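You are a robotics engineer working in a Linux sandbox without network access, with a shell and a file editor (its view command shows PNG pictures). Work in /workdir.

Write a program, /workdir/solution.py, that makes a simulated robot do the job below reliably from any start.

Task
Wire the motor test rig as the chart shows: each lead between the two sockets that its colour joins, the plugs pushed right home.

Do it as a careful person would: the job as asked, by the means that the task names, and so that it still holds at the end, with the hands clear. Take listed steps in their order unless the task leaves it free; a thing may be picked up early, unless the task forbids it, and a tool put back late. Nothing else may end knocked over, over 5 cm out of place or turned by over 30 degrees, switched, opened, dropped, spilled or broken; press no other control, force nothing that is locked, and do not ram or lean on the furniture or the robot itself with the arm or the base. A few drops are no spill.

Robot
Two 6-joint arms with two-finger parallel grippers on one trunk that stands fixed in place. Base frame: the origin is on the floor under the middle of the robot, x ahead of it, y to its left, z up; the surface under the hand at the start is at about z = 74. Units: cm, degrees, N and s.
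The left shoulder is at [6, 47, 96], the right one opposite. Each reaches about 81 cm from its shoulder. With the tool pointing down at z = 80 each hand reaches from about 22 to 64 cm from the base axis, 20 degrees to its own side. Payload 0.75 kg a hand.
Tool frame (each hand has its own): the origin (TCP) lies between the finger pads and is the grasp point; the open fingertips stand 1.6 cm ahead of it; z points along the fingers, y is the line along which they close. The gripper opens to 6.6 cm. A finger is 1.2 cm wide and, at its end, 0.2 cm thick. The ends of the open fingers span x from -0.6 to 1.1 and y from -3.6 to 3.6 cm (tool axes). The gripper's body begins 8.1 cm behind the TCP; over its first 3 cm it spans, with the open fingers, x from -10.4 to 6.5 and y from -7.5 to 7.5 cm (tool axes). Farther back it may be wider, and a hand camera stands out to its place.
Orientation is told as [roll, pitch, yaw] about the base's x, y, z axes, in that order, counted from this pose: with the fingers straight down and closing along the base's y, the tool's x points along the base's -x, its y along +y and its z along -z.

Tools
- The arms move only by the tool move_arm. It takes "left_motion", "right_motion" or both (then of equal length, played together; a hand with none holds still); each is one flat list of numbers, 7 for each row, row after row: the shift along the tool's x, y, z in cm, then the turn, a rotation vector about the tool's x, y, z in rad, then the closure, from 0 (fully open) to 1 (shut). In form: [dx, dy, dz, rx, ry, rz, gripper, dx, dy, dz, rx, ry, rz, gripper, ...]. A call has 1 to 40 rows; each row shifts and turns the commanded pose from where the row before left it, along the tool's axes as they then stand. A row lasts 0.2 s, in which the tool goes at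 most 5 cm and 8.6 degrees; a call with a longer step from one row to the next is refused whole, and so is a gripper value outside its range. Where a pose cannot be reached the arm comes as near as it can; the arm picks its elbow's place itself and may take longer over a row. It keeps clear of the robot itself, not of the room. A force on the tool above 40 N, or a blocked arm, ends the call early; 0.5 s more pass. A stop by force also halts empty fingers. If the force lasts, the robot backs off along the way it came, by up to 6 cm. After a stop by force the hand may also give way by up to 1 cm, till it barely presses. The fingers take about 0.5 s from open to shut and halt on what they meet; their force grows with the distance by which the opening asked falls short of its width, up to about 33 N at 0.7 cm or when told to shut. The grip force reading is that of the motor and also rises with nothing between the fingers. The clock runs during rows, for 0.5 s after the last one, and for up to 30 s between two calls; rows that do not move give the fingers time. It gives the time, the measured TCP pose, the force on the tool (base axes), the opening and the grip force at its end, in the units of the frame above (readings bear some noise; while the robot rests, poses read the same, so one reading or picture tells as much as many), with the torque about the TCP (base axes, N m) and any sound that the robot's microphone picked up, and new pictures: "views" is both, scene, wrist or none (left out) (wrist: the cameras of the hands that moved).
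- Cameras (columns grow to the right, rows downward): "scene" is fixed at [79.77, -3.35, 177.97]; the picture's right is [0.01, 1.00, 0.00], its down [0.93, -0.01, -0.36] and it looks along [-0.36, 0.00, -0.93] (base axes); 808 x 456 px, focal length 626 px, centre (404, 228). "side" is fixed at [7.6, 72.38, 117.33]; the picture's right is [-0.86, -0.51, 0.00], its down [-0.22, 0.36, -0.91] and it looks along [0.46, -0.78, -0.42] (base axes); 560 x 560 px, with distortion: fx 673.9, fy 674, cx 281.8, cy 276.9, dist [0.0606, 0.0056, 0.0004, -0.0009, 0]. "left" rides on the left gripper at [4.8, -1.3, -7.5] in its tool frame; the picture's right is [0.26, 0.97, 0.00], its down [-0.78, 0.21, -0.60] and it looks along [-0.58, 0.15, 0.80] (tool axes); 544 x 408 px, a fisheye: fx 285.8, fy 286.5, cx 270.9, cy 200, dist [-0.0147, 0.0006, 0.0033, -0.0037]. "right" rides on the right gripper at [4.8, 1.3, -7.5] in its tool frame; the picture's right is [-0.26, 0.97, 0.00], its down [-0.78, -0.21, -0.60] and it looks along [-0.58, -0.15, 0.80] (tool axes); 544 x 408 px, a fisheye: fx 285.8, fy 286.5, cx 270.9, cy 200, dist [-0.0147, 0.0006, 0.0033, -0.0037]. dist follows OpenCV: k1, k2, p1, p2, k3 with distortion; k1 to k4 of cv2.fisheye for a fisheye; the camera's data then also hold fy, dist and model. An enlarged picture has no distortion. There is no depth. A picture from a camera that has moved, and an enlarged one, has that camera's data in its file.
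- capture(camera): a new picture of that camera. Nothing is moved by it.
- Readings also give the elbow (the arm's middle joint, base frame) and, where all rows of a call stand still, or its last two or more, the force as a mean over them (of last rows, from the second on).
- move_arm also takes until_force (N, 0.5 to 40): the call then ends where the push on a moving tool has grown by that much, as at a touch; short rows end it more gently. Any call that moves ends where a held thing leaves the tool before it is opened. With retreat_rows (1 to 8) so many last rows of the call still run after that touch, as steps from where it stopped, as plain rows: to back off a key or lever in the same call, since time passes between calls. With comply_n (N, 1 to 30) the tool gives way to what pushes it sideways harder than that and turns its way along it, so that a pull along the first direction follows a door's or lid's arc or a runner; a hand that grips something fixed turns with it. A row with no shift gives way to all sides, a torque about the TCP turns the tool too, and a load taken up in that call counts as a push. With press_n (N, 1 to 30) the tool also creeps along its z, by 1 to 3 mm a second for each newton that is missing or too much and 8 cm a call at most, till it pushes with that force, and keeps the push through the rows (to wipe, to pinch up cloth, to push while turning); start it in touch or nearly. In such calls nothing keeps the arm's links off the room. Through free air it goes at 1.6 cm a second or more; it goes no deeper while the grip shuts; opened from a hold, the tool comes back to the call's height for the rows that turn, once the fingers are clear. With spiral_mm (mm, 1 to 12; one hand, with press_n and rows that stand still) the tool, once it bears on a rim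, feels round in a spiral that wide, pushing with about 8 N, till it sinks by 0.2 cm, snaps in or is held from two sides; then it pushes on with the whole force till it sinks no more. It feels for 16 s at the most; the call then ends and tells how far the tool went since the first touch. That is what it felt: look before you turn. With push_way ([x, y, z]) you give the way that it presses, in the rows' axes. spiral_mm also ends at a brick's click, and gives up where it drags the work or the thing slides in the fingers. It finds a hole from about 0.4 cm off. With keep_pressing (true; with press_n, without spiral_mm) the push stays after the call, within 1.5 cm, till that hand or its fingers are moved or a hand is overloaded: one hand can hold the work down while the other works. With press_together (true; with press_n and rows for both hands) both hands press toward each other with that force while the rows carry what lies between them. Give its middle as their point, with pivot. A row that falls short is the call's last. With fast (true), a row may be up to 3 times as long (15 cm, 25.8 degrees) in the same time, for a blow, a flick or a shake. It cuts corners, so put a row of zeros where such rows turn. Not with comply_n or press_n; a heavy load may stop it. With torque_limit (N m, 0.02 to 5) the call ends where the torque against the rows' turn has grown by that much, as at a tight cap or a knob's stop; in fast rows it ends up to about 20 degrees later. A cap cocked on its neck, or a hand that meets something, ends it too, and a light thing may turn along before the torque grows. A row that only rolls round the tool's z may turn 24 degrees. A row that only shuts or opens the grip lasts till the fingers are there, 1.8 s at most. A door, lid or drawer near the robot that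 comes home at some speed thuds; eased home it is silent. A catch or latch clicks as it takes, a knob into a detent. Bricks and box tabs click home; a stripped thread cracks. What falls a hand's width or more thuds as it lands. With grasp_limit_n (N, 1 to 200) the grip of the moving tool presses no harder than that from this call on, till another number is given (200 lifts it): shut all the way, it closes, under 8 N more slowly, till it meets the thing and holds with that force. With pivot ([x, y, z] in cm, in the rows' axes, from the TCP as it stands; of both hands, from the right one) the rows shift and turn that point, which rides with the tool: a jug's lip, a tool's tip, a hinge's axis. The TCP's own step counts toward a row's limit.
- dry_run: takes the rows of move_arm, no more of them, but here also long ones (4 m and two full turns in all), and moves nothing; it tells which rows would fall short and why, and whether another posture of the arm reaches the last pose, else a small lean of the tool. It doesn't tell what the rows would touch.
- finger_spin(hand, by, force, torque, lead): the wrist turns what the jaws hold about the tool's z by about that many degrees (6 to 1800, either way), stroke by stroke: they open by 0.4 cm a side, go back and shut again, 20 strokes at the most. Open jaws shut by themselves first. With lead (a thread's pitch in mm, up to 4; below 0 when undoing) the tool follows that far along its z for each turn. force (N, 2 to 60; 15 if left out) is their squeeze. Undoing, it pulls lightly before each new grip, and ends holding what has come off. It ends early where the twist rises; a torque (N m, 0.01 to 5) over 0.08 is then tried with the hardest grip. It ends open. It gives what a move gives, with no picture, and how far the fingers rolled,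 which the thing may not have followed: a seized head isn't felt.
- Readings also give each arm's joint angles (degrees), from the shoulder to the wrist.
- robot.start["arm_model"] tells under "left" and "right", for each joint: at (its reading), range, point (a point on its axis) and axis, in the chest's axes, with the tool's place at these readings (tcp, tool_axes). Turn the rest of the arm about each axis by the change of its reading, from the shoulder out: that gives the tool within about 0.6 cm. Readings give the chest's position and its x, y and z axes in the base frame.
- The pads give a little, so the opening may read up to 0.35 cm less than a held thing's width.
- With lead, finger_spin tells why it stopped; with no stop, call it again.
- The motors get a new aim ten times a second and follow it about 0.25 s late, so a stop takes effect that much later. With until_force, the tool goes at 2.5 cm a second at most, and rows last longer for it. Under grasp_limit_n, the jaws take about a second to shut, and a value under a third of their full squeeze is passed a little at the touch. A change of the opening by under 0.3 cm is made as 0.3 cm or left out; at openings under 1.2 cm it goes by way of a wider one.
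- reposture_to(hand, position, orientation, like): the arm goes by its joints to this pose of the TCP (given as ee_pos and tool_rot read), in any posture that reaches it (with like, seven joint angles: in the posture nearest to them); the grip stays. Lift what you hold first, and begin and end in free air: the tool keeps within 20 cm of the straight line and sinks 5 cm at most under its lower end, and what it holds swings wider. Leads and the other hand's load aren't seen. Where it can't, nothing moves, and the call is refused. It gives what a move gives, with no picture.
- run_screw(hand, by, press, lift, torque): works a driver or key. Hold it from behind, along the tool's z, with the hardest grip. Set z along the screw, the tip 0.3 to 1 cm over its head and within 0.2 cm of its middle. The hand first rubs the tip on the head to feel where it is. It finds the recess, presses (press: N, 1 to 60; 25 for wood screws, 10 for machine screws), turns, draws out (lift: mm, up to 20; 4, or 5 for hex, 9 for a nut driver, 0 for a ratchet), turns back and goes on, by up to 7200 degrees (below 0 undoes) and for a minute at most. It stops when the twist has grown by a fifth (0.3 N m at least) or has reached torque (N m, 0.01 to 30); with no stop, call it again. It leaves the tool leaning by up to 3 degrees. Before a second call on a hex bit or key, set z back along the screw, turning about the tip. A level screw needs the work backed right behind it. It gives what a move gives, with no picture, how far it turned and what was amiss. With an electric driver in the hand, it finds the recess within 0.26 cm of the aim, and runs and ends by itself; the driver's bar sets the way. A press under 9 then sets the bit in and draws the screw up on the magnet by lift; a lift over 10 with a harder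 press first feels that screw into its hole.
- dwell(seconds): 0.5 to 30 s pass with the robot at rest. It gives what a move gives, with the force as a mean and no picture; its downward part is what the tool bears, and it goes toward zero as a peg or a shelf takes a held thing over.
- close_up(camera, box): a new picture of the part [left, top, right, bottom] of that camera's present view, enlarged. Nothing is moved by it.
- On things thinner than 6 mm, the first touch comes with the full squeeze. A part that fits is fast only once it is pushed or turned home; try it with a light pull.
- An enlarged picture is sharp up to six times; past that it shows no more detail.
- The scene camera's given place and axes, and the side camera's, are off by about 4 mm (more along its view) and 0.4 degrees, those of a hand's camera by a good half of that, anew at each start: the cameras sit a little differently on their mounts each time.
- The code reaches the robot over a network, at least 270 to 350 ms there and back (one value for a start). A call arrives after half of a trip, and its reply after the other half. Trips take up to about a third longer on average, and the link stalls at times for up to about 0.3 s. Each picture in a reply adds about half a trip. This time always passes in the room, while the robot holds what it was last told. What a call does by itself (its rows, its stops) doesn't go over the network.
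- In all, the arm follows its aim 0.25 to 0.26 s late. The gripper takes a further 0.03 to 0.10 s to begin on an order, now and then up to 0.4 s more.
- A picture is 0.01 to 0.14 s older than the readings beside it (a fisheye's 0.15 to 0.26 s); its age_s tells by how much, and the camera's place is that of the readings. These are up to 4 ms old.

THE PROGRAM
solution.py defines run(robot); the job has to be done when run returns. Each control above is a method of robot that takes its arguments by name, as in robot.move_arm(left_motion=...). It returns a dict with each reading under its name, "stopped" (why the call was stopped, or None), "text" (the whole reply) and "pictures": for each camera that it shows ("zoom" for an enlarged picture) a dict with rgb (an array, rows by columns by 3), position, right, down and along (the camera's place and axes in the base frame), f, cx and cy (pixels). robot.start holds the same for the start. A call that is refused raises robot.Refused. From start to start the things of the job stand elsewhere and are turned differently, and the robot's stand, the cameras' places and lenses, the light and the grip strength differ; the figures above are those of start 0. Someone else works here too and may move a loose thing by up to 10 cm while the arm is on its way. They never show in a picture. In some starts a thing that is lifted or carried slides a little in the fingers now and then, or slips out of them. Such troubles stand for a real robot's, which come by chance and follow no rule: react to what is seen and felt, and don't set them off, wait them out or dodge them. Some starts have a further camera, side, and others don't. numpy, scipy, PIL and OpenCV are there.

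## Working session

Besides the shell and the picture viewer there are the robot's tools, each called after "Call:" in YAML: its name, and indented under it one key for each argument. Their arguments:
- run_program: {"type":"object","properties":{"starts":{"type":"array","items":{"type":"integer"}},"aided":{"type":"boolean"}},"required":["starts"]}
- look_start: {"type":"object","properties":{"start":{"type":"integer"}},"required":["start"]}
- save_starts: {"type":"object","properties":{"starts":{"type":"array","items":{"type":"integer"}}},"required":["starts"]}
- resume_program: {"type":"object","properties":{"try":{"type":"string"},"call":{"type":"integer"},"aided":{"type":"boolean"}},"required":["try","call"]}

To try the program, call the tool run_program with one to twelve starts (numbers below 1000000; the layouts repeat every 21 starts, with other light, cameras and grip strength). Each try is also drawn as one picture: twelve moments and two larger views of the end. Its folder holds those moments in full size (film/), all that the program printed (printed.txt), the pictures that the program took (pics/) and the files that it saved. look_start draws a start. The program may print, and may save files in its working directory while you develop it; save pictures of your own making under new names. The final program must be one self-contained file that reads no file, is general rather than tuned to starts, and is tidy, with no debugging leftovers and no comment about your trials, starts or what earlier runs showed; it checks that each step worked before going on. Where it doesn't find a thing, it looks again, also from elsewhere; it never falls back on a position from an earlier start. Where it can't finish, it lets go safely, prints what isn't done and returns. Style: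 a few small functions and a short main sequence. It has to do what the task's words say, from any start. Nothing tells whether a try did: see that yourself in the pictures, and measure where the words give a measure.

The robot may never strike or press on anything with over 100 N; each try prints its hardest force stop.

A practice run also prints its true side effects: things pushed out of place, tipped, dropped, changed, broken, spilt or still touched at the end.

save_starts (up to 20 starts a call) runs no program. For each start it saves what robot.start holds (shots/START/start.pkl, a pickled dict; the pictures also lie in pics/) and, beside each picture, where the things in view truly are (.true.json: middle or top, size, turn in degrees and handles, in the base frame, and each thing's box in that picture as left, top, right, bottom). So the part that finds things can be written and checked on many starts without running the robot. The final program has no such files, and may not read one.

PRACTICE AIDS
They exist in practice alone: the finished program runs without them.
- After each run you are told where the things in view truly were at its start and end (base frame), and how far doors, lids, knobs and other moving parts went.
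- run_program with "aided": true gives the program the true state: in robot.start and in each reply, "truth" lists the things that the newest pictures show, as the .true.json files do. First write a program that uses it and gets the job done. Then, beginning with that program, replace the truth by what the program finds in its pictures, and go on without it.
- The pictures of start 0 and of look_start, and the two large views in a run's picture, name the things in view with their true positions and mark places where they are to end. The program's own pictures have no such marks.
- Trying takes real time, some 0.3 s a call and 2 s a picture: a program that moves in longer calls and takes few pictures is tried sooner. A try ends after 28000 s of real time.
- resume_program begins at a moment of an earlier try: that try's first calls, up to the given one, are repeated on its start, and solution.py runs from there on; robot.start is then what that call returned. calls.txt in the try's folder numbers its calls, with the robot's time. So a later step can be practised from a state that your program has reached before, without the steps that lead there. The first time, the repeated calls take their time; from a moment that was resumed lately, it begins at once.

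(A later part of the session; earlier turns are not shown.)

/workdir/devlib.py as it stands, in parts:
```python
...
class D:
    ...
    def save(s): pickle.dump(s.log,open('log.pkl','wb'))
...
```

Call:
run_program:
  starts: [155,190,191,192,193,194,195,197,199,206,207,208]

```text
start 155: the program ran to its end; ended at 1365 s after 772 calls; force stops 0; side effects: none; picture: runs/049_start155/film.png
truly, at the start (base frame, cm): red lead middle [47.2, 37.2, 74.2]; red plug middle [36.7, 33.3, 74.6], turned -59.0 degrees; red plug middle [38.8, 29.7, 74.6], turned -59.0 degrees; yellow lead middle [63.0, 27.8, 74.2]; yellow plug middle [52.5, 31.7, 74.6], turned -100.0 degrees; yellow plug middle [51.8, 27.5, 74.6], turned -100.0 degrees; green lead middle [60.5, 21.6, 74.2]; green plug middle [49.6, 24.2, 74.6], turned -92.0 degrees; green plug middle [49.4, 20.0, 74.6], turned -92.0 degrees; blue lead middle [49.8, -23.4, 74.2]; blue plug middle [39.1, -20.0, 74.6], turned -97.0 degrees; blue plug middle [38.6, -24.2, 74.6], turned -97.0 degrees; black lead middle [63.8, -39.7, 74.2]; black plug middle [55.2, -32.6, 74.6], turned -119.0 degrees; black plug middle [53.2, -36.3, 74.6], turned -119.0 degrees
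truly, at the end (base frame, cm): red lead middle [51.3, 10.9, 82.0]; red plug middle [44.6, 10.0, 79.3], turned 91.0 degrees; red plug middle [54.0, 11.8, 79.2], turned -168.0 degrees; yellow lead middle [45.7, -3.7, 80.6]; yellow plug middle [54.0, -5.0, 79.3], turned -165.0 degrees; yellow plug middle [44.6, 5.6, 79.3], turned -176.0 degrees; green lead middle [45.6, 1.5, 82.0]; green plug middle [44.6, -2.6, 79.2], turned 114.0 degrees; green plug middle [54.0, 2.6, 79.3], turned 156.0 degrees; blue lead middle [51.2, -12.3, 81.6]; blue plug middle [54.0, -9.2, 79.3], turned -80.0 degrees; blue plug middle [44.6, -6.6, 79.2], turned 3.0 degrees; black lead middle [51.3, -4.9, 82.1]; black plug middle [54.0, -12.8, 79.3], turned -23.0 degrees; black plug middle [54.0, 7.8, 79.3], turned -169.0 degrees
All five leads are plugged in as the chart shows.

start 190: the program ran to its end; ended at 1514 s after 821 calls; force stops 1, the hardest at 40 N; side effects: none; picture: runs/049_start190/film.png
truly, at the start (base frame, cm): red lead middle [61.2, 43.5, 74.2]; red plug middle [51.3, 38.3, 74.6], turned -51.0 degrees; red plug middle [53.9, 35.0, 74.6], turned -51.0 degrees; yellow lead middle [46.6, 29.7, 74.2]; yellow plug middle [35.7, 27.3, 74.6], turned -67.0 degrees; yellow plug middle [37.3, 23.4, 74.6], turned -67.0 degrees; green lead middle [54.7, 14.5, 74.2]; green plug middle [44.5, 19.1, 74.6], turned -104.0 degrees; green plug middle [43.5, 15.1, 74.6], turned -104.0 degrees; blue lead middle [40.0, -17.9, 74.2]; blue plug middle [33.8, -12.0, 74.6], turned -63.0 degrees; blue plug middle [35.7, -15.7, 74.6], turned -63.0 degrees; black lead middle [44.6, -39.8, 74.2]; black plug middle [36.5, -32.1, 74.6], turned -123.0 degrees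; black plug middle [34.3, -35.6, 74.6], turned -123.0 degrees
truly, at the end (base frame, cm): red lead middle [50.9, 5.5, 82.0]; red plug middle [44.6, 5.0, 79.3], turned 93.0 degrees; red plug middle [54.0, 6.8, 79.3], turned -169.0 degrees; yellow lead middle [47.8, -3.2, 80.4]; yellow plug middle [54.0, -10.0, 79.3], turned -152.0 degrees; yellow plug middle [44.6, 0.6, 79.3], turned -100.0 degrees; green lead middle [50.9, 0.0, 82.2]; green plug middle [44.6, -7.6, 79.2], turned -153.0 degrees; green plug middle [54.0, -2.4, 79.3], turned -114.0 degrees; blue lead middle [49.0, -11.5, 80.7]; blue plug middle [44.6, -11.6, 79.3], turned 120.0 degrees; blue plug middle [54.0, -14.2, 79.3], turned -133.0 degrees; black lead middle [52.5, -9.1, 81.0]; black plug middle [54.0, -17.8, 79.3], turned -32.0 degrees; black plug middle [54.0, 2.8, 79.3], turned 69.0 degrees
All five leads are plugged in as the chart shows.

start 191: the program ran to its end; ended at 2047 s after 1104 calls; force stops 0; side effects: none; picture: runs/049_start191/film.png
truly, at the start (base frame, cm): red lead middle [53.3, 24.9, 74.4]; red plug middle [45.0, 32.6, 74.6], turned -122.0 degrees; red plug middle [42.8, 29.1, 74.6], turned -119.0 degrees; yellow lead middle [54.8, 18.0, 74.4]; yellow plug middle [44.1, 20.9, 74.6], turned -93.0 degrees; yellow plug middle [43.5, 16.8, 74.6], turned -94.0 degrees; green lead middle [60.2, 11.4, 74.2]; green plug middle [49.2, 13.8, 74.6], turned -91.0 degrees; green plug middle [49.1, 9.6, 74.6], turned -91.0 degrees; blue lead middle [62.4, -31.4, 74.2]; blue plug middle [53.1, -31.2, 74.6], turned -54.0 degrees; blue plug middle [55.6, -34.6, 74.6], turned -54.0 degrees; black lead middle [49.4, -36.0, 74.2]; black plug middle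 [41.6, -28.0, 74.6], turned -125.0 degrees; black plug middle [39.2, -31.4, 74.6], turned -125.0 degrees
truly, at the end (base frame, cm): red lead middle [45.9, -1.8, 82.0]; red plug middle [54.0, 1.8, 79.3], turned -171.0 degrees; red plug middle [44.6, 0.0, 79.3], turned -135.0 degrees; yellow lead middle [47.5, -7.6, 79.8]; yellow plug middle [54.0, -15.0, 79.3], turned -154.0 degrees; yellow plug middle [44.6, -4.4, 79.3], turned -178.0 degrees; green lead middle [49.0, -8.1, 82.6]; green plug middle [54.0, -7.4, 79.3], turned -35.0 degrees; green plug middle [44.6, -12.6, 79.2], turned 24.0 degrees; blue lead middle [51.3, -22.2, 81.9]; blue plug middle [54.0, -19.2, 79.3], turned -34.0 degrees; blue plug middle [44.6, -16.6, 79.3], turned -108.0 degrees; black lead middle [55.4, -14.5, 82.0]; black plug middle [54.0, -22.8, 79.3], turned 12.0 degrees; black plug middle [54.0, -2.2, 79.3], turned -114.0 degrees
METER A: stopped in row 14 (left hand): the held thing left the tool; the commanded pose is now the measured one; trying anew.
MOTOR -: the plug has turned in the fingers; trying anew.
MOTOR -: the plug lies askew in the fingers; trying anew.
SUPPLY -: the plug lies askew in the fingers; trying anew.
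METER COM: the plug lies askew in the fingers; trying anew.
SPEED LOW: the plug lies askew in the fingers; trying anew.
SUPPLY +: the plug slipped out; trying anew.
All five leads are plugged in as the chart shows.

start 192: the program ran to its end; ended at 2247 s after 1239 calls; force stops 6, the hardest at 40 N; side effects: none; picture: runs/049_start192/film.png
truly, at the start (base frame, cm): red lead middle [61.9, 30.9, 74.2]; red plug middle [52.1, 35.9, 74.6], turned -111.0 degrees; red plug middle [50.5, 32.0, 74.6], turned -104.0 degrees; yellow lead middle [45.7, 22.4, 74.2]; yellow plug middle [35.1, 17.9, 74.6], turned -56.0 degrees; yellow plug middle [37.7, 14.7, 74.6], turned -56.0 degrees; green lead middle [54.1, 24.1, 74.3]; green plug middle [43.2, 22.2, 74.6], turned -67.0 degrees; green plug middle [44.5, 18.0, 74.6], turned -68.0 degrees; blue lead middle [61.4, -27.0, 74.2]; blue plug middle [52.5, -24.9, 74.6], turned -77.0 degrees; blue plug middle [53.4, -29.0, 74.6], turned -77.0 degrees; black lead middle [56.5, -46.5, 74.2]; black plug middle [48.6, -38.6, 74.6], turned -124.0 degrees; black plug middle [46.2, -42.1, 74.6], turned -124.0 degrees
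truly, at the end (base frame, cm): red lead middle [51.9, 8.4, 80.4]; red plug middle [44.6, 5.0, 79.3], turned 92.0 degrees; red plug middle [54.0, 6.8, 79.3], turned -168.0 degrees; yellow lead middle [46.4, -4.7, 80.1]; yellow plug middle [54.0, -10.0, 79.3], turned -29.0 degrees; yellow plug middle [44.6, 0.6, 79.3], turned -175.0 degrees; green lead middle [50.3, -4.8, 80.8]; green plug middle [44.6, -7.6, 79.3], turned -154.0 degrees; green plug middle [54.0, -2.4, 79.3], turned 111.0 degrees; blue lead middle [47.3, -16.4, 81.2]; blue plug middle [54.0, -14.2, 79.3], turned -65.0 degrees; blue plug middle [44.6, -11.6, 79.3], turned -140.0 degrees; black lead middle [56.4, -6.6, 82.5]; black plug middle [54.0, -17.8, 79.3], turned -21.0 degrees; black plug middle [54.0, 2.8, 79.3], turned 67.0 degrees
METER A: the plug lies askew in the fingers; trying anew.
SPEED LOW: stopped in row 12 (right hand): the arm was blocked (hand on something outside); the commanded pose is now the measured one; trying anew.
SPEED LOW: stopped in row 7 (right hand): the force on the tool passed its limit at 40 N (the readings are from after the stop); the commanded pose is now the measured one; trying anew.
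SWITCH IN: the plug has turned in the fingers; trying anew.
All five leads are plugged in as the chart shows.

start 193: the program ran to its end; ended at 1641 s after 873 calls; force stops 0; side effects: none; picture: runs/049_start193/film.png
truly, at the start (base frame, cm): red lead middle [45.7, 15.6, 74.2]; red plug middle [34.7, 17.0, 74.6], turned -90.0 degrees; red plug middle [34.7, 12.8, 74.6], turned -90.0 degrees; yellow lead middle [65.4, 22.9, 74.2]; yellow plug middle [54.5, 20.4, 74.6], turned -66.0 degrees; yellow plug middle [56.1, 16.5, 74.6], turned -66.0 degrees; green lead middle [58.1, 10.8, 74.2]; green plug middle [47.1, 12.8, 74.6], turned -90.0 degrees; green plug middle [47.1, 8.7, 74.6], turned -90.0 degrees; blue lead middle [43.1, -27.4, 74.2]; blue plug middle [34.3, -20.1, 74.6], turned -105.0 degrees; blue plug middle [33.2, -24.1, 74.6], turned -105.0 degrees; black lead middle [70.4, -43.2, 74.2]; black plug middle [59.4, -41.3, 74.6], turned -89.0 degrees; black plug middle [59.5, -45.5, 74.6], turned -89.0 degrees
truly, at the end (base frame, cm): red lead middle [50.8, 0.5, 82.0]; red plug middle [44.6, 0.0, 79.3], turned 92.0 degrees; red plug middle [54.0, 1.8, 79.3], turned -156.0 degrees; yellow lead middle [46.1, -12.2, 80.7]; yellow plug middle [54.0, -15.0, 79.3], turned 161.0 degrees; yellow plug middle [44.6, -4.4, 79.3], turned -110.0 degrees; green lead middle [51.9, -7.8, 82.5]; green plug middle [44.6, -12.6, 79.3], turned 140.0 degrees; green plug middle [54.0, -7.4, 79.3], turned -114.0 degrees; blue lead middle [51.1, -22.3, 79.8]; blue plug middle [54.0, -19.2, 79.3], turned -30.0 degrees; blue plug middle [44.6, -16.6, 79.3], turned -64.0 degrees; black lead middle [57.4, -11.8, 83.1]; black plug middle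 [54.0, -22.8, 79.3], turned -33.0 degrees; black plug middle [54.0, -2.2, 79.3], turned 79.0 degrees
MOTOR -: the plug isn't where it seemed to be; trying anew.
MOTOR -: the plug isn't where it seemed to be; trying anew.
All five leads are plugged in as the chart shows.

start 194: the program ran to its end; ended at 1471 s after 813 calls; force stops 0; side effects: none; picture: runs/049_start194/film.png
truly, at the start (base frame, cm): red lead middle [48.1, 29.7, 74.2]; red plug middle [38.2, 35.0, 74.6], turned -107.0 degrees; red plug middle [36.9, 31.0, 74.6], turned -107.0 degrees; yellow lead middle [48.2, 15.2, 74.3]; yellow plug middle [37.6, 18.0, 74.6], turned -101.0 degrees; yellow plug middle [36.8, 13.8, 74.6], turned -101.0 degrees; green lead middle [55.6, 21.5, 74.2]; green plug middle [44.5, 19.8, 74.6], turned -71.0 degrees; green plug middle [45.9, 15.9, 74.6], turned -71.0 degrees; blue lead middle [48.6, -28.8, 74.2]; blue plug middle [38.1, -24.9, 74.6], turned -100.0 degrees; blue plug middle [37.4, -29.1, 74.6], turned -100.0 degrees; black lead middle [56.7, -38.4, 74.2]; black plug middle [46.6, -33.6, 74.6], turned -104.0 degrees; black plug middle [45.5, -37.7, 74.6], turned -104.0 degrees
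truly, at the end (base frame, cm): red lead middle [50.9, 5.9, 81.7]; red plug middle [44.6, 5.0, 79.3], turned 91.0 degrees; red plug middle [54.0, 6.8, 79.2], turned -168.0 degrees; yellow lead middle [47.4, -2.7, 80.9]; yellow plug middle [54.0, -10.0, 79.3], turned -96.0 degrees; yellow plug middle [44.6, 0.6, 79.3], turned -176.0 degrees; green lead middle [48.7, 0.1, 82.7]; green plug middle [44.6, -7.6, 79.3], turned -165.0 degrees; green plug middle [54.0, -2.4, 79.3], turned -158.0 degrees; blue lead middle [52.4, -16.5, 80.5]; blue plug middle [54.0, -14.2, 79.3], turned -31.0 degrees; blue plug middle [44.6, -11.6, 79.3], turned -9.0 degrees; black lead middle [57.5, -7.1, 84.2]; black plug middle [54.0, -17.8, 79.3], turned -29.0 degrees; black plug middle [54.0, 2.8, 79.3], turned 70.0 degrees
All five leads are plugged in as the chart shows.

start 195: the program ran to its end; ended at 1670 s after 884 calls; force stops 0; side effects: none; picture: runs/049_start195/film.png
truly, at the start (base frame, cm): red lead middle [47.1, 15.8, 74.2]; red plug middle [37.6, 21.9, 74.6], turned -112.0 degrees; red plug middle [36.1, 18.0, 74.6], turned -112.0 degrees; yellow lead middle [67.5, 27.7, 74.3]; yellow plug middle [58.9, 28.9, 74.6], turned -114.0 degrees; yellow plug middle [57.2, 25.1, 74.6], turned -114.0 degrees; green lead middle [61.4, 19.0, 74.2]; green plug middle [50.2, 18.8, 74.6], turned -78.0 degrees; green plug middle [51.0, 14.7, 74.6], turned -78.0 degrees; blue lead middle [40.6, -19.7, 74.2]; blue plug middle [32.5, -13.6, 74.6], turned -68.0 degrees; blue plug middle [34.1, -17.5, 74.6], turned -68.0 degrees; black lead middle [55.8, -36.7, 74.2]; black plug middle [44.7, -34.8, 74.6], turned -89.0 degrees; black plug middle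 [44.8, -39.0, 74.6], turned -89.0 degrees
truly, at the end (base frame, cm): red lead middle [50.8, 5.2, 82.0]; red plug middle [44.6, 5.0, 79.3], turned 92.0 degrees; red plug middle [54.0, 6.8, 79.3], turned -168.0 degrees; yellow lead middle [48.2, -6.0, 81.0]; yellow plug middle [54.0, -10.0, 79.3], turned -105.0 degrees; yellow plug middle [44.6, 0.6, 79.3], turned -175.0 degrees; green lead middle [49.8, -7.8, 81.2]; green plug middle [54.0, -2.4, 79.3], turned -159.0 degrees; green plug middle [44.6, -7.6, 79.2], turned -110.0 degrees; blue lead middle [51.5, -14.2, 80.5]; blue plug middle [44.6, -11.6, 79.3], turned -144.0 degrees; blue plug middle [54.0, -14.2, 79.3], turned -21.0 degrees; black lead middle [57.5, -7.1, 84.1]; black plug middle [54.0, -17.8, 79.3], turned -31.0 degrees; black plug middle [54.0, 2.8, 79.3], turned 69.0 degrees
METER COM: stopped in row 7 (right hand): the held thing left the tool; the commanded pose is now the measured one; trying anew.
All five leads are plugged in as the chart shows.

start 197: the program ran to its end; ended at 1517 s after 780 calls; force stops 0; side effects: none; picture: runs/049_start197/film.png
truly, at the start (base frame, cm): red lead middle [47.2, 37.2, 74.2]; red plug middle [36.7, 33.3, 74.6], turned -59.0 degrees; red plug middle [38.8, 29.7, 74.6], turned -59.0 degrees; yellow lead middle [63.0, 27.8, 74.2]; yellow plug middle [52.5, 31.7, 74.6], turned -100.0 degrees; yellow plug middle [51.8, 27.5, 74.6], turned -100.0 degrees; green lead middle [60.5, 21.7, 74.2]; green plug middle [49.6, 24.2, 74.6], turned -92.0 degrees; green plug middle [49.4, 20.0, 74.6], turned -92.0 degrees; blue lead middle [49.8, -23.4, 74.2]; blue plug middle [39.1, -20.0, 74.6], turned -97.0 degrees; blue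 plug middle [38.6, -24.2, 74.6], turned -97.0 degrees; black lead middle [63.8, -39.7, 74.2]; black plug middle [55.2, -32.6, 74.6], turned -119.0 degrees; black plug middle [53.2, -36.3, 74.6], turned -119.0 degrees
truly, at the end (base frame, cm): red lead middle [51.2, 10.7, 82.0]; red plug middle [44.6, 10.0, 79.3], turned 94.0 degrees; red plug middle [54.0, 11.8, 79.3], turned -166.0 degrees; yellow lead middle [46.9, -4.4, 83.5]; yellow plug middle [54.0, -5.0, 79.3], turned 166.0 degrees; yellow plug middle [44.6, 5.6, 79.3], turned -178.0 degrees; green lead middle [45.9, -2.0, 81.2]; green plug middle [44.6, -2.6, 79.3], turned 115.0 degrees; green plug middle [54.0, 2.6, 79.3], turned -113.0 degrees; blue lead middle [52.5, -12.0, 81.5]; blue plug middle [54.0, -9.2, 79.3], turned -80.0 degrees; blue plug middle [44.6, -6.6, 79.3], turned 1.0 degrees; black lead middle [49.9, -4.3, 82.8]; black plug middle [54.0, -12.8, 79.3], turned -31.0 degrees; black plug middle [54.0, 7.8, 79.3], turned 151.0 degrees
All five leads are plugged in as the chart shows.

start 199: the program ran to its end; ended at 1395 s after 806 calls; force stops 0; side effects: none; picture: runs/049_start199/film.png
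truly, at the start (base frame, cm): red lead middle [50.1, 39.5, 74.2]; red plug middle [41.4, 46.6, 74.6], turned -119.0 degrees; red plug middle [39.4, 42.9, 74.6], turned -119.0 degrees; yellow lead middle [45.0, 26.2, 74.2]; yellow plug middle [36.8, 23.2, 74.6], turned -94.0 degrees; yellow plug middle [36.5, 19.1, 74.6], turned -94.0 degrees; green lead middle [60.4, 26.4, 74.2]; green plug middle [50.4, 28.6, 74.6], turned -87.0 degrees; green plug middle [50.6, 24.4, 74.6], turned -87.0 degrees; blue lead middle [58.7, -22.1, 74.2]; blue plug middle [48.9, -16.7, 74.6], turned -108.0 degrees; blue plug middle [47.6, -20.7, 74.6], turned -108.0 degrees; black lead middle [63.6, -35.3, 74.2]; black plug middle [54.2, -29.1, 74.6], turned -113.0 degrees; black plug middle [52.6, -33.0, 74.6], turned -113.0 degrees
truly, at the end (base frame, cm): red lead middle [52.2, 15.7, 81.6]; red plug middle [44.6, 15.0, 79.3], turned 79.0 degrees; red plug middle [54.0, 16.8, 79.3], turned -177.0 degrees; yellow lead middle [51.0, 7.3, 80.1]; yellow plug middle [44.6, 10.6, 79.3], turned -175.0 degrees; yellow plug middle [54.0, 0.0, 79.3], turned -143.0 degrees; green lead middle [53.0, 9.4, 83.0]; green plug middle [44.6, 2.4, 79.3], turned -109.0 degrees; green plug middle [54.0, 7.6, 79.3], turned -70.0 degrees; blue lead middle [51.8, -7.1, 80.9]; blue plug middle [54.0, -4.2, 79.3], turned -80.0 degrees; blue plug middle [44.6, -1.6, 79.3], turned 10.0 degrees; black lead middle [51.4, 0.8, 81.2]; black plug middle [54.0, -7.8, 79.3], turned -22.0 degrees; black plug middle [54.0, 12.8, 79.3], turned -165.0 degrees
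All five leads are plugged in as the chart shows.

start 206: the program ran to its end; ended at 1560 s after 822 calls; force stops 0; side effects: none; picture: runs/049_start206/film.png
truly, at the start (base frame, cm): red lead middle [46.6, 26.4, 74.2]; red plug middle [35.6, 24.4, 74.6], turned -69.0 degrees; red plug middle [37.0, 20.5, 74.6], turned -69.0 degrees; yellow lead middle [61.5, 29.6, 74.3]; yellow plug middle [50.4, 28.2, 74.6], turned -72.0 degrees; yellow plug middle [51.7, 24.2, 74.6], turned -72.0 degrees; green lead middle [56.8, 19.6, 74.2]; green plug middle [45.6, 19.8, 74.6], turned -80.0 degrees; green plug middle [46.3, 15.7, 74.6], turned -80.0 degrees; blue lead middle [44.1, -22.9, 74.2]; blue plug middle [33.8, -18.0, 74.6], turned -98.0 degrees; blue plug middle [33.2, -22.2, 74.6], turned -98.0 degrees; black lead middle [54.4, -31.9, 74.2]; black plug middle [43.2, -31.9, 74.6], turned -79.0 degrees; black plug middle [44.0, -36.1, 74.6], turned -79.0 degrees
truly, at the end (base frame, cm): red lead middle [50.3, 3.9, 81.9]; red plug middle [44.6, 5.0, 79.3], turned -21.0 degrees; red plug middle [54.0, 6.8, 79.3], turned -167.0 degrees; yellow lead middle [47.1, -3.0, 79.9]; yellow plug middle [54.0, -10.0, 79.3], turned -142.0 degrees; yellow plug middle [44.6, 0.6, 79.3], turned -100.0 degrees; green lead middle [51.3, -5.1, 83.4]; green plug middle [44.6, -7.6, 79.3], turned 104.0 degrees; green plug middle [54.0, -2.4, 79.3], turned -123.0 degrees; blue lead middle [52.3, -16.5, 80.3]; blue plug middle [54.0, -14.2, 79.3], turned -22.0 degrees; blue plug middle [44.6, -11.6, 79.2], turned -54.0 degrees; black lead middle [57.5, -7.2, 84.4]; black plug middle [54.0, -17.8, 79.3], turned -31.0 degrees; black plug middle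 [54.0, 2.8, 79.3], turned 70.0 degrees
SWITCH IN: the plug has turned in the fingers; trying anew.
All five leads are plugged in as the chart shows.

start 207: the program ran to its end; ended at 1582 s after 853 calls; force stops 1, the hardest at 40 N; side effects: none; picture: runs/049_start207/film.png
truly, at the start (base frame, cm): red lead middle [44.6, 25.4, 74.2]; red plug middle [35.8, 31.2, 74.6], turned -125.0 degrees; red plug middle [33.4, 27.7, 74.6], turned -125.0 degrees; yellow lead middle [57.9, 14.6, 74.2]; yellow plug middle [49.0, 21.5, 74.6], turned -117.0 degrees; yellow plug middle [47.1, 17.7, 74.6], turned -117.0 degrees; green lead middle [43.8, 8.2, 74.2]; green plug middle [32.8, 10.6, 74.6], turned -91.0 degrees; green plug middle [32.7, 6.4, 74.6], turned -91.0 degrees; blue lead middle [41.0, -25.5, 74.2]; blue plug middle [32.8, -17.5, 74.6], turned -103.0 degrees; blue plug middle [31.9, -21.6, 74.6], turned -103.0 degrees; black lead middle [51.6, -38.4, 74.2]; black plug middle [42.8, -31.4, 74.6], turned -118.0 degrees; black plug middle [40.9, -35.1, 74.6], turned -118.0 degrees
truly, at the end (base frame, cm): red lead middle [49.2, -0.8, 81.8]; red plug middle [44.6, 0.0, 79.2], turned 1.0 degrees; red plug middle [54.0, 1.8, 79.3], turned -167.0 degrees; yellow lead middle [52.8, -7.2, 80.6]; yellow plug middle [54.0, -15.0, 79.3], turned -152.0 degrees; yellow plug middle [44.6, -4.4, 79.3], turned -108.0 degrees; green lead middle [48.7, -5.1, 83.2]; green plug middle [44.6, -12.6, 79.3], turned -174.0 degrees; green plug middle [54.0, -7.4, 79.3], turned -123.0 degrees; blue lead middle [50.0, -22.6, 80.4]; blue plug middle [54.0, -19.2, 79.3], turned -13.0 degrees; blue plug middle [44.6, -16.6, 79.3], turned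 -20.0 degrees; black lead middle [53.6, -14.0, 80.5]; black plug middle [54.0, -22.8, 79.3], turned -30.0 degrees; black plug middle [54.0, -2.2, 79.3], turned 79.0 degrees
All five leads are plugged in as the chart shows.

start 208: the program ran to its end; ended at 1541 s after 841 calls; force stops 0; side effects: none; picture: runs/049_start208/film.png
truly, at the start (base frame, cm): red lead middle [50.9, 30.5, 74.2]; red plug middle [41.8, 35.8, 74.6], turned -122.0 degrees; red plug middle [39.5, 32.2, 74.6], turned -122.0 degrees; yellow lead middle [66.4, 24.7, 74.2]; yellow plug middle [56.8, 26.9, 74.6], turned -91.0 degrees; yellow plug middle [56.7, 22.7, 74.6], turned -91.0 degrees; green lead middle [47.1, 12.3, 74.2]; green plug middle [37.9, 16.3, 74.6], turned -123.0 degrees; green plug middle [35.6, 12.8, 74.6], turned -123.0 degrees; blue lead middle [41.5, -23.8, 74.2]; blue plug middle [33.1, -16.3, 74.6], turned -123.0 degrees; blue plug middle [30.9, -20.0, 74.6], turned -120.0 degrees; black lead middle [43.6, -31.7, 74.2]; black plug middle [33.1, -28.2, 74.6], turned -100.0 degrees; black plug middle [32.3, -32.3, 74.6], turned -93.0 degrees
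truly, at the end (base frame, cm): red lead middle [50.5, 5.3, 81.6]; red plug middle [44.6, 5.0, 79.2], turned 139.0 degrees; red plug middle [54.0, 6.8, 79.3], turned -171.0 degrees; yellow lead middle [45.5, -6.8, 80.5]; yellow plug middle [54.0, -10.0, 79.3], turned -105.0 degrees; yellow plug middle [44.6, 0.6, 79.3], turned -169.0 degrees; green lead middle [46.7, 0.1, 82.4]; green plug middle [44.6, -7.6, 79.3], turned -144.0 degrees; green plug middle [54.0, -2.4, 79.3], turned -69.0 degrees; blue lead middle [52.4, -16.7, 80.3]; blue plug middle [54.0, -14.2, 79.3], turned -32.0 degrees; blue plug middle [44.6, -11.6, 79.3], turned -55.0 degrees; black lead middle [53.2, -9.1, 81.3]; black plug middle [54.0, -17.8, 79.3], turned -32.0 degrees; black plug middle [54.0, 2.8, 79.3], turned 70.0 degrees
SPEED LOW: the pin didn't go in straight; trying anew.
All five leads are plugged in as the chart shows.
```

View /workdir/runs/049_start192/film.png

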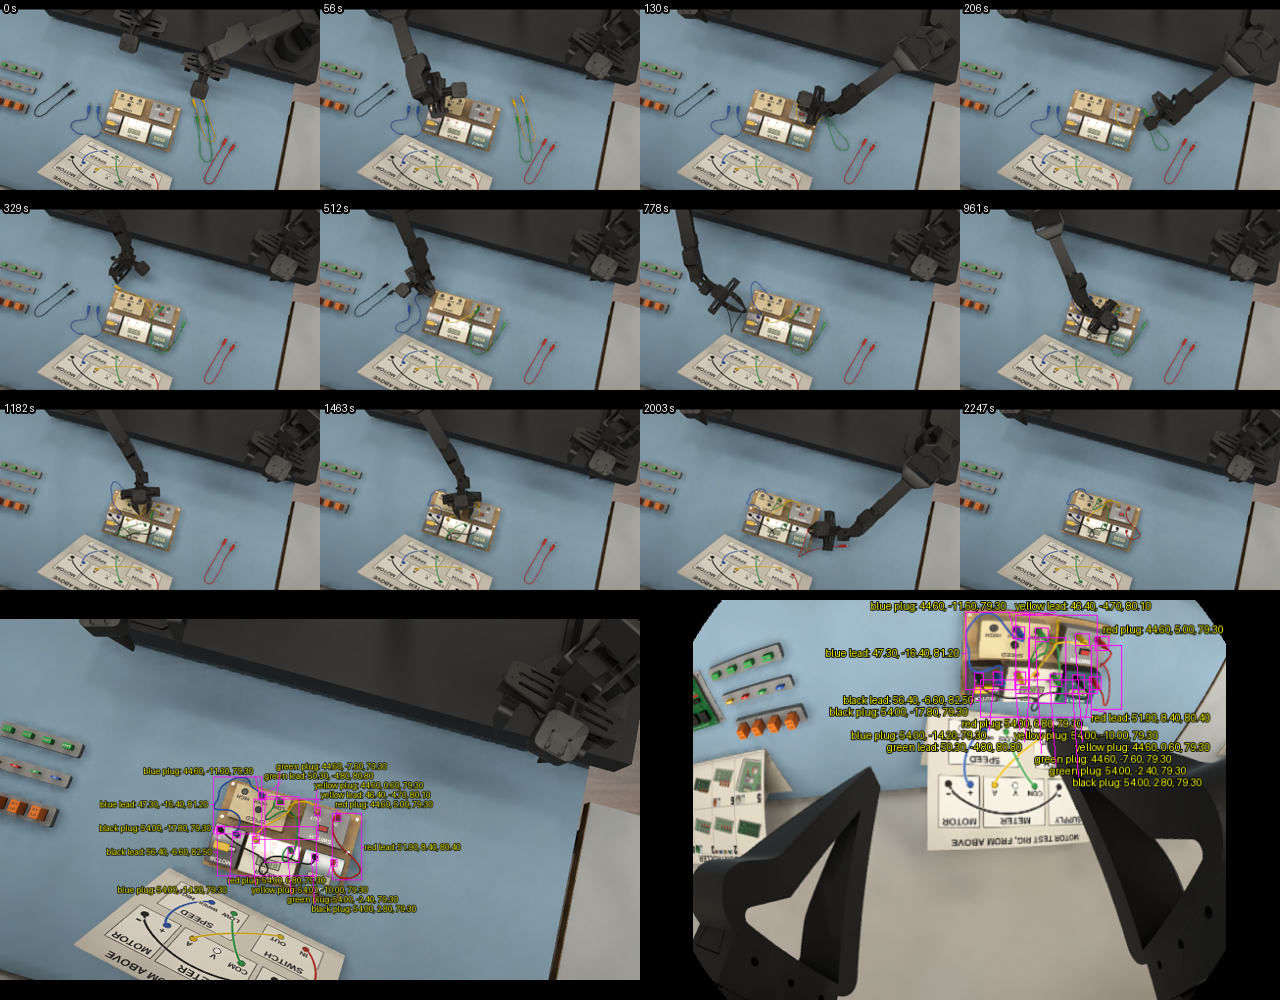

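```bash
cd /workdir && cmp solution.py runs/049_start192/solution.py && echo same && grep -n "dbg\|_truth\|open(\|pickle\|truth\|start 0\|trial" solution.py; cat runs/049_*/printed.txt | grep -v "All five" | sed 's/^[A-Z +-]*: //; s/row [0-9]* ([a-z]* hand)/row/' | cut -c1-70 | sort | uniq -c; python3 - <<'E'
from PIL import Image
import glob
W=Image.new('RGB',(1400,1050))
for k,r in enumerate(sorted(glob.glob('runs/049_*'))):
    i=Image.open(sorted(glob.glob(r+'/film/*'))[-1]).convert('RGB'); w,h=i.size
    W.paste(i.crop((int(w*.22),int(h*.25),int(w*.22)+300,int(h*.25)+300)).resize((350,350),Image.LANCZOS),(k%4*350,k//4*350))
W.save('v/a.png')
E
```

```text
same
      1 stopped in row: the arm was blocked (hand on something outside); the c
      1 stopped in row: the force on the tool passed its limit at 40 N (the re
      2 stopped in row: the held thing left the tool; the commanded pose is no
      1 the pin didn't go in straight; trying anew.
      3 the plug has turned in the fingers; trying anew.
      2 the plug isn't where it seemed to be; trying anew.
      5 the plug lies askew in the fingers; trying anew.
      1 the plug slipped out; trying anew.
```

View /workdir/v/a.png

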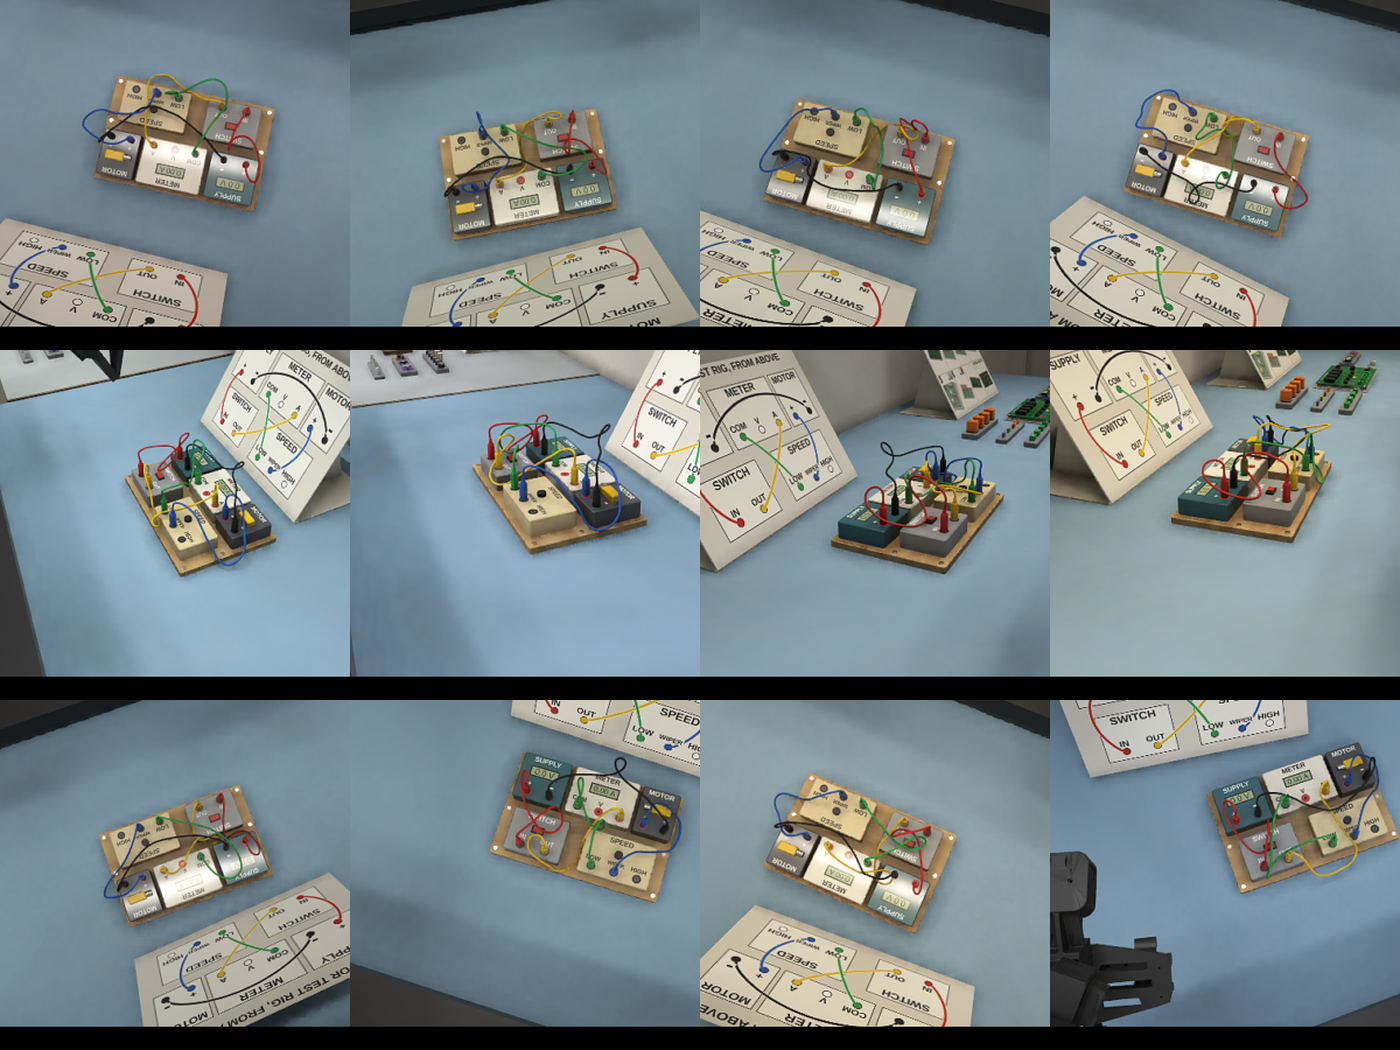

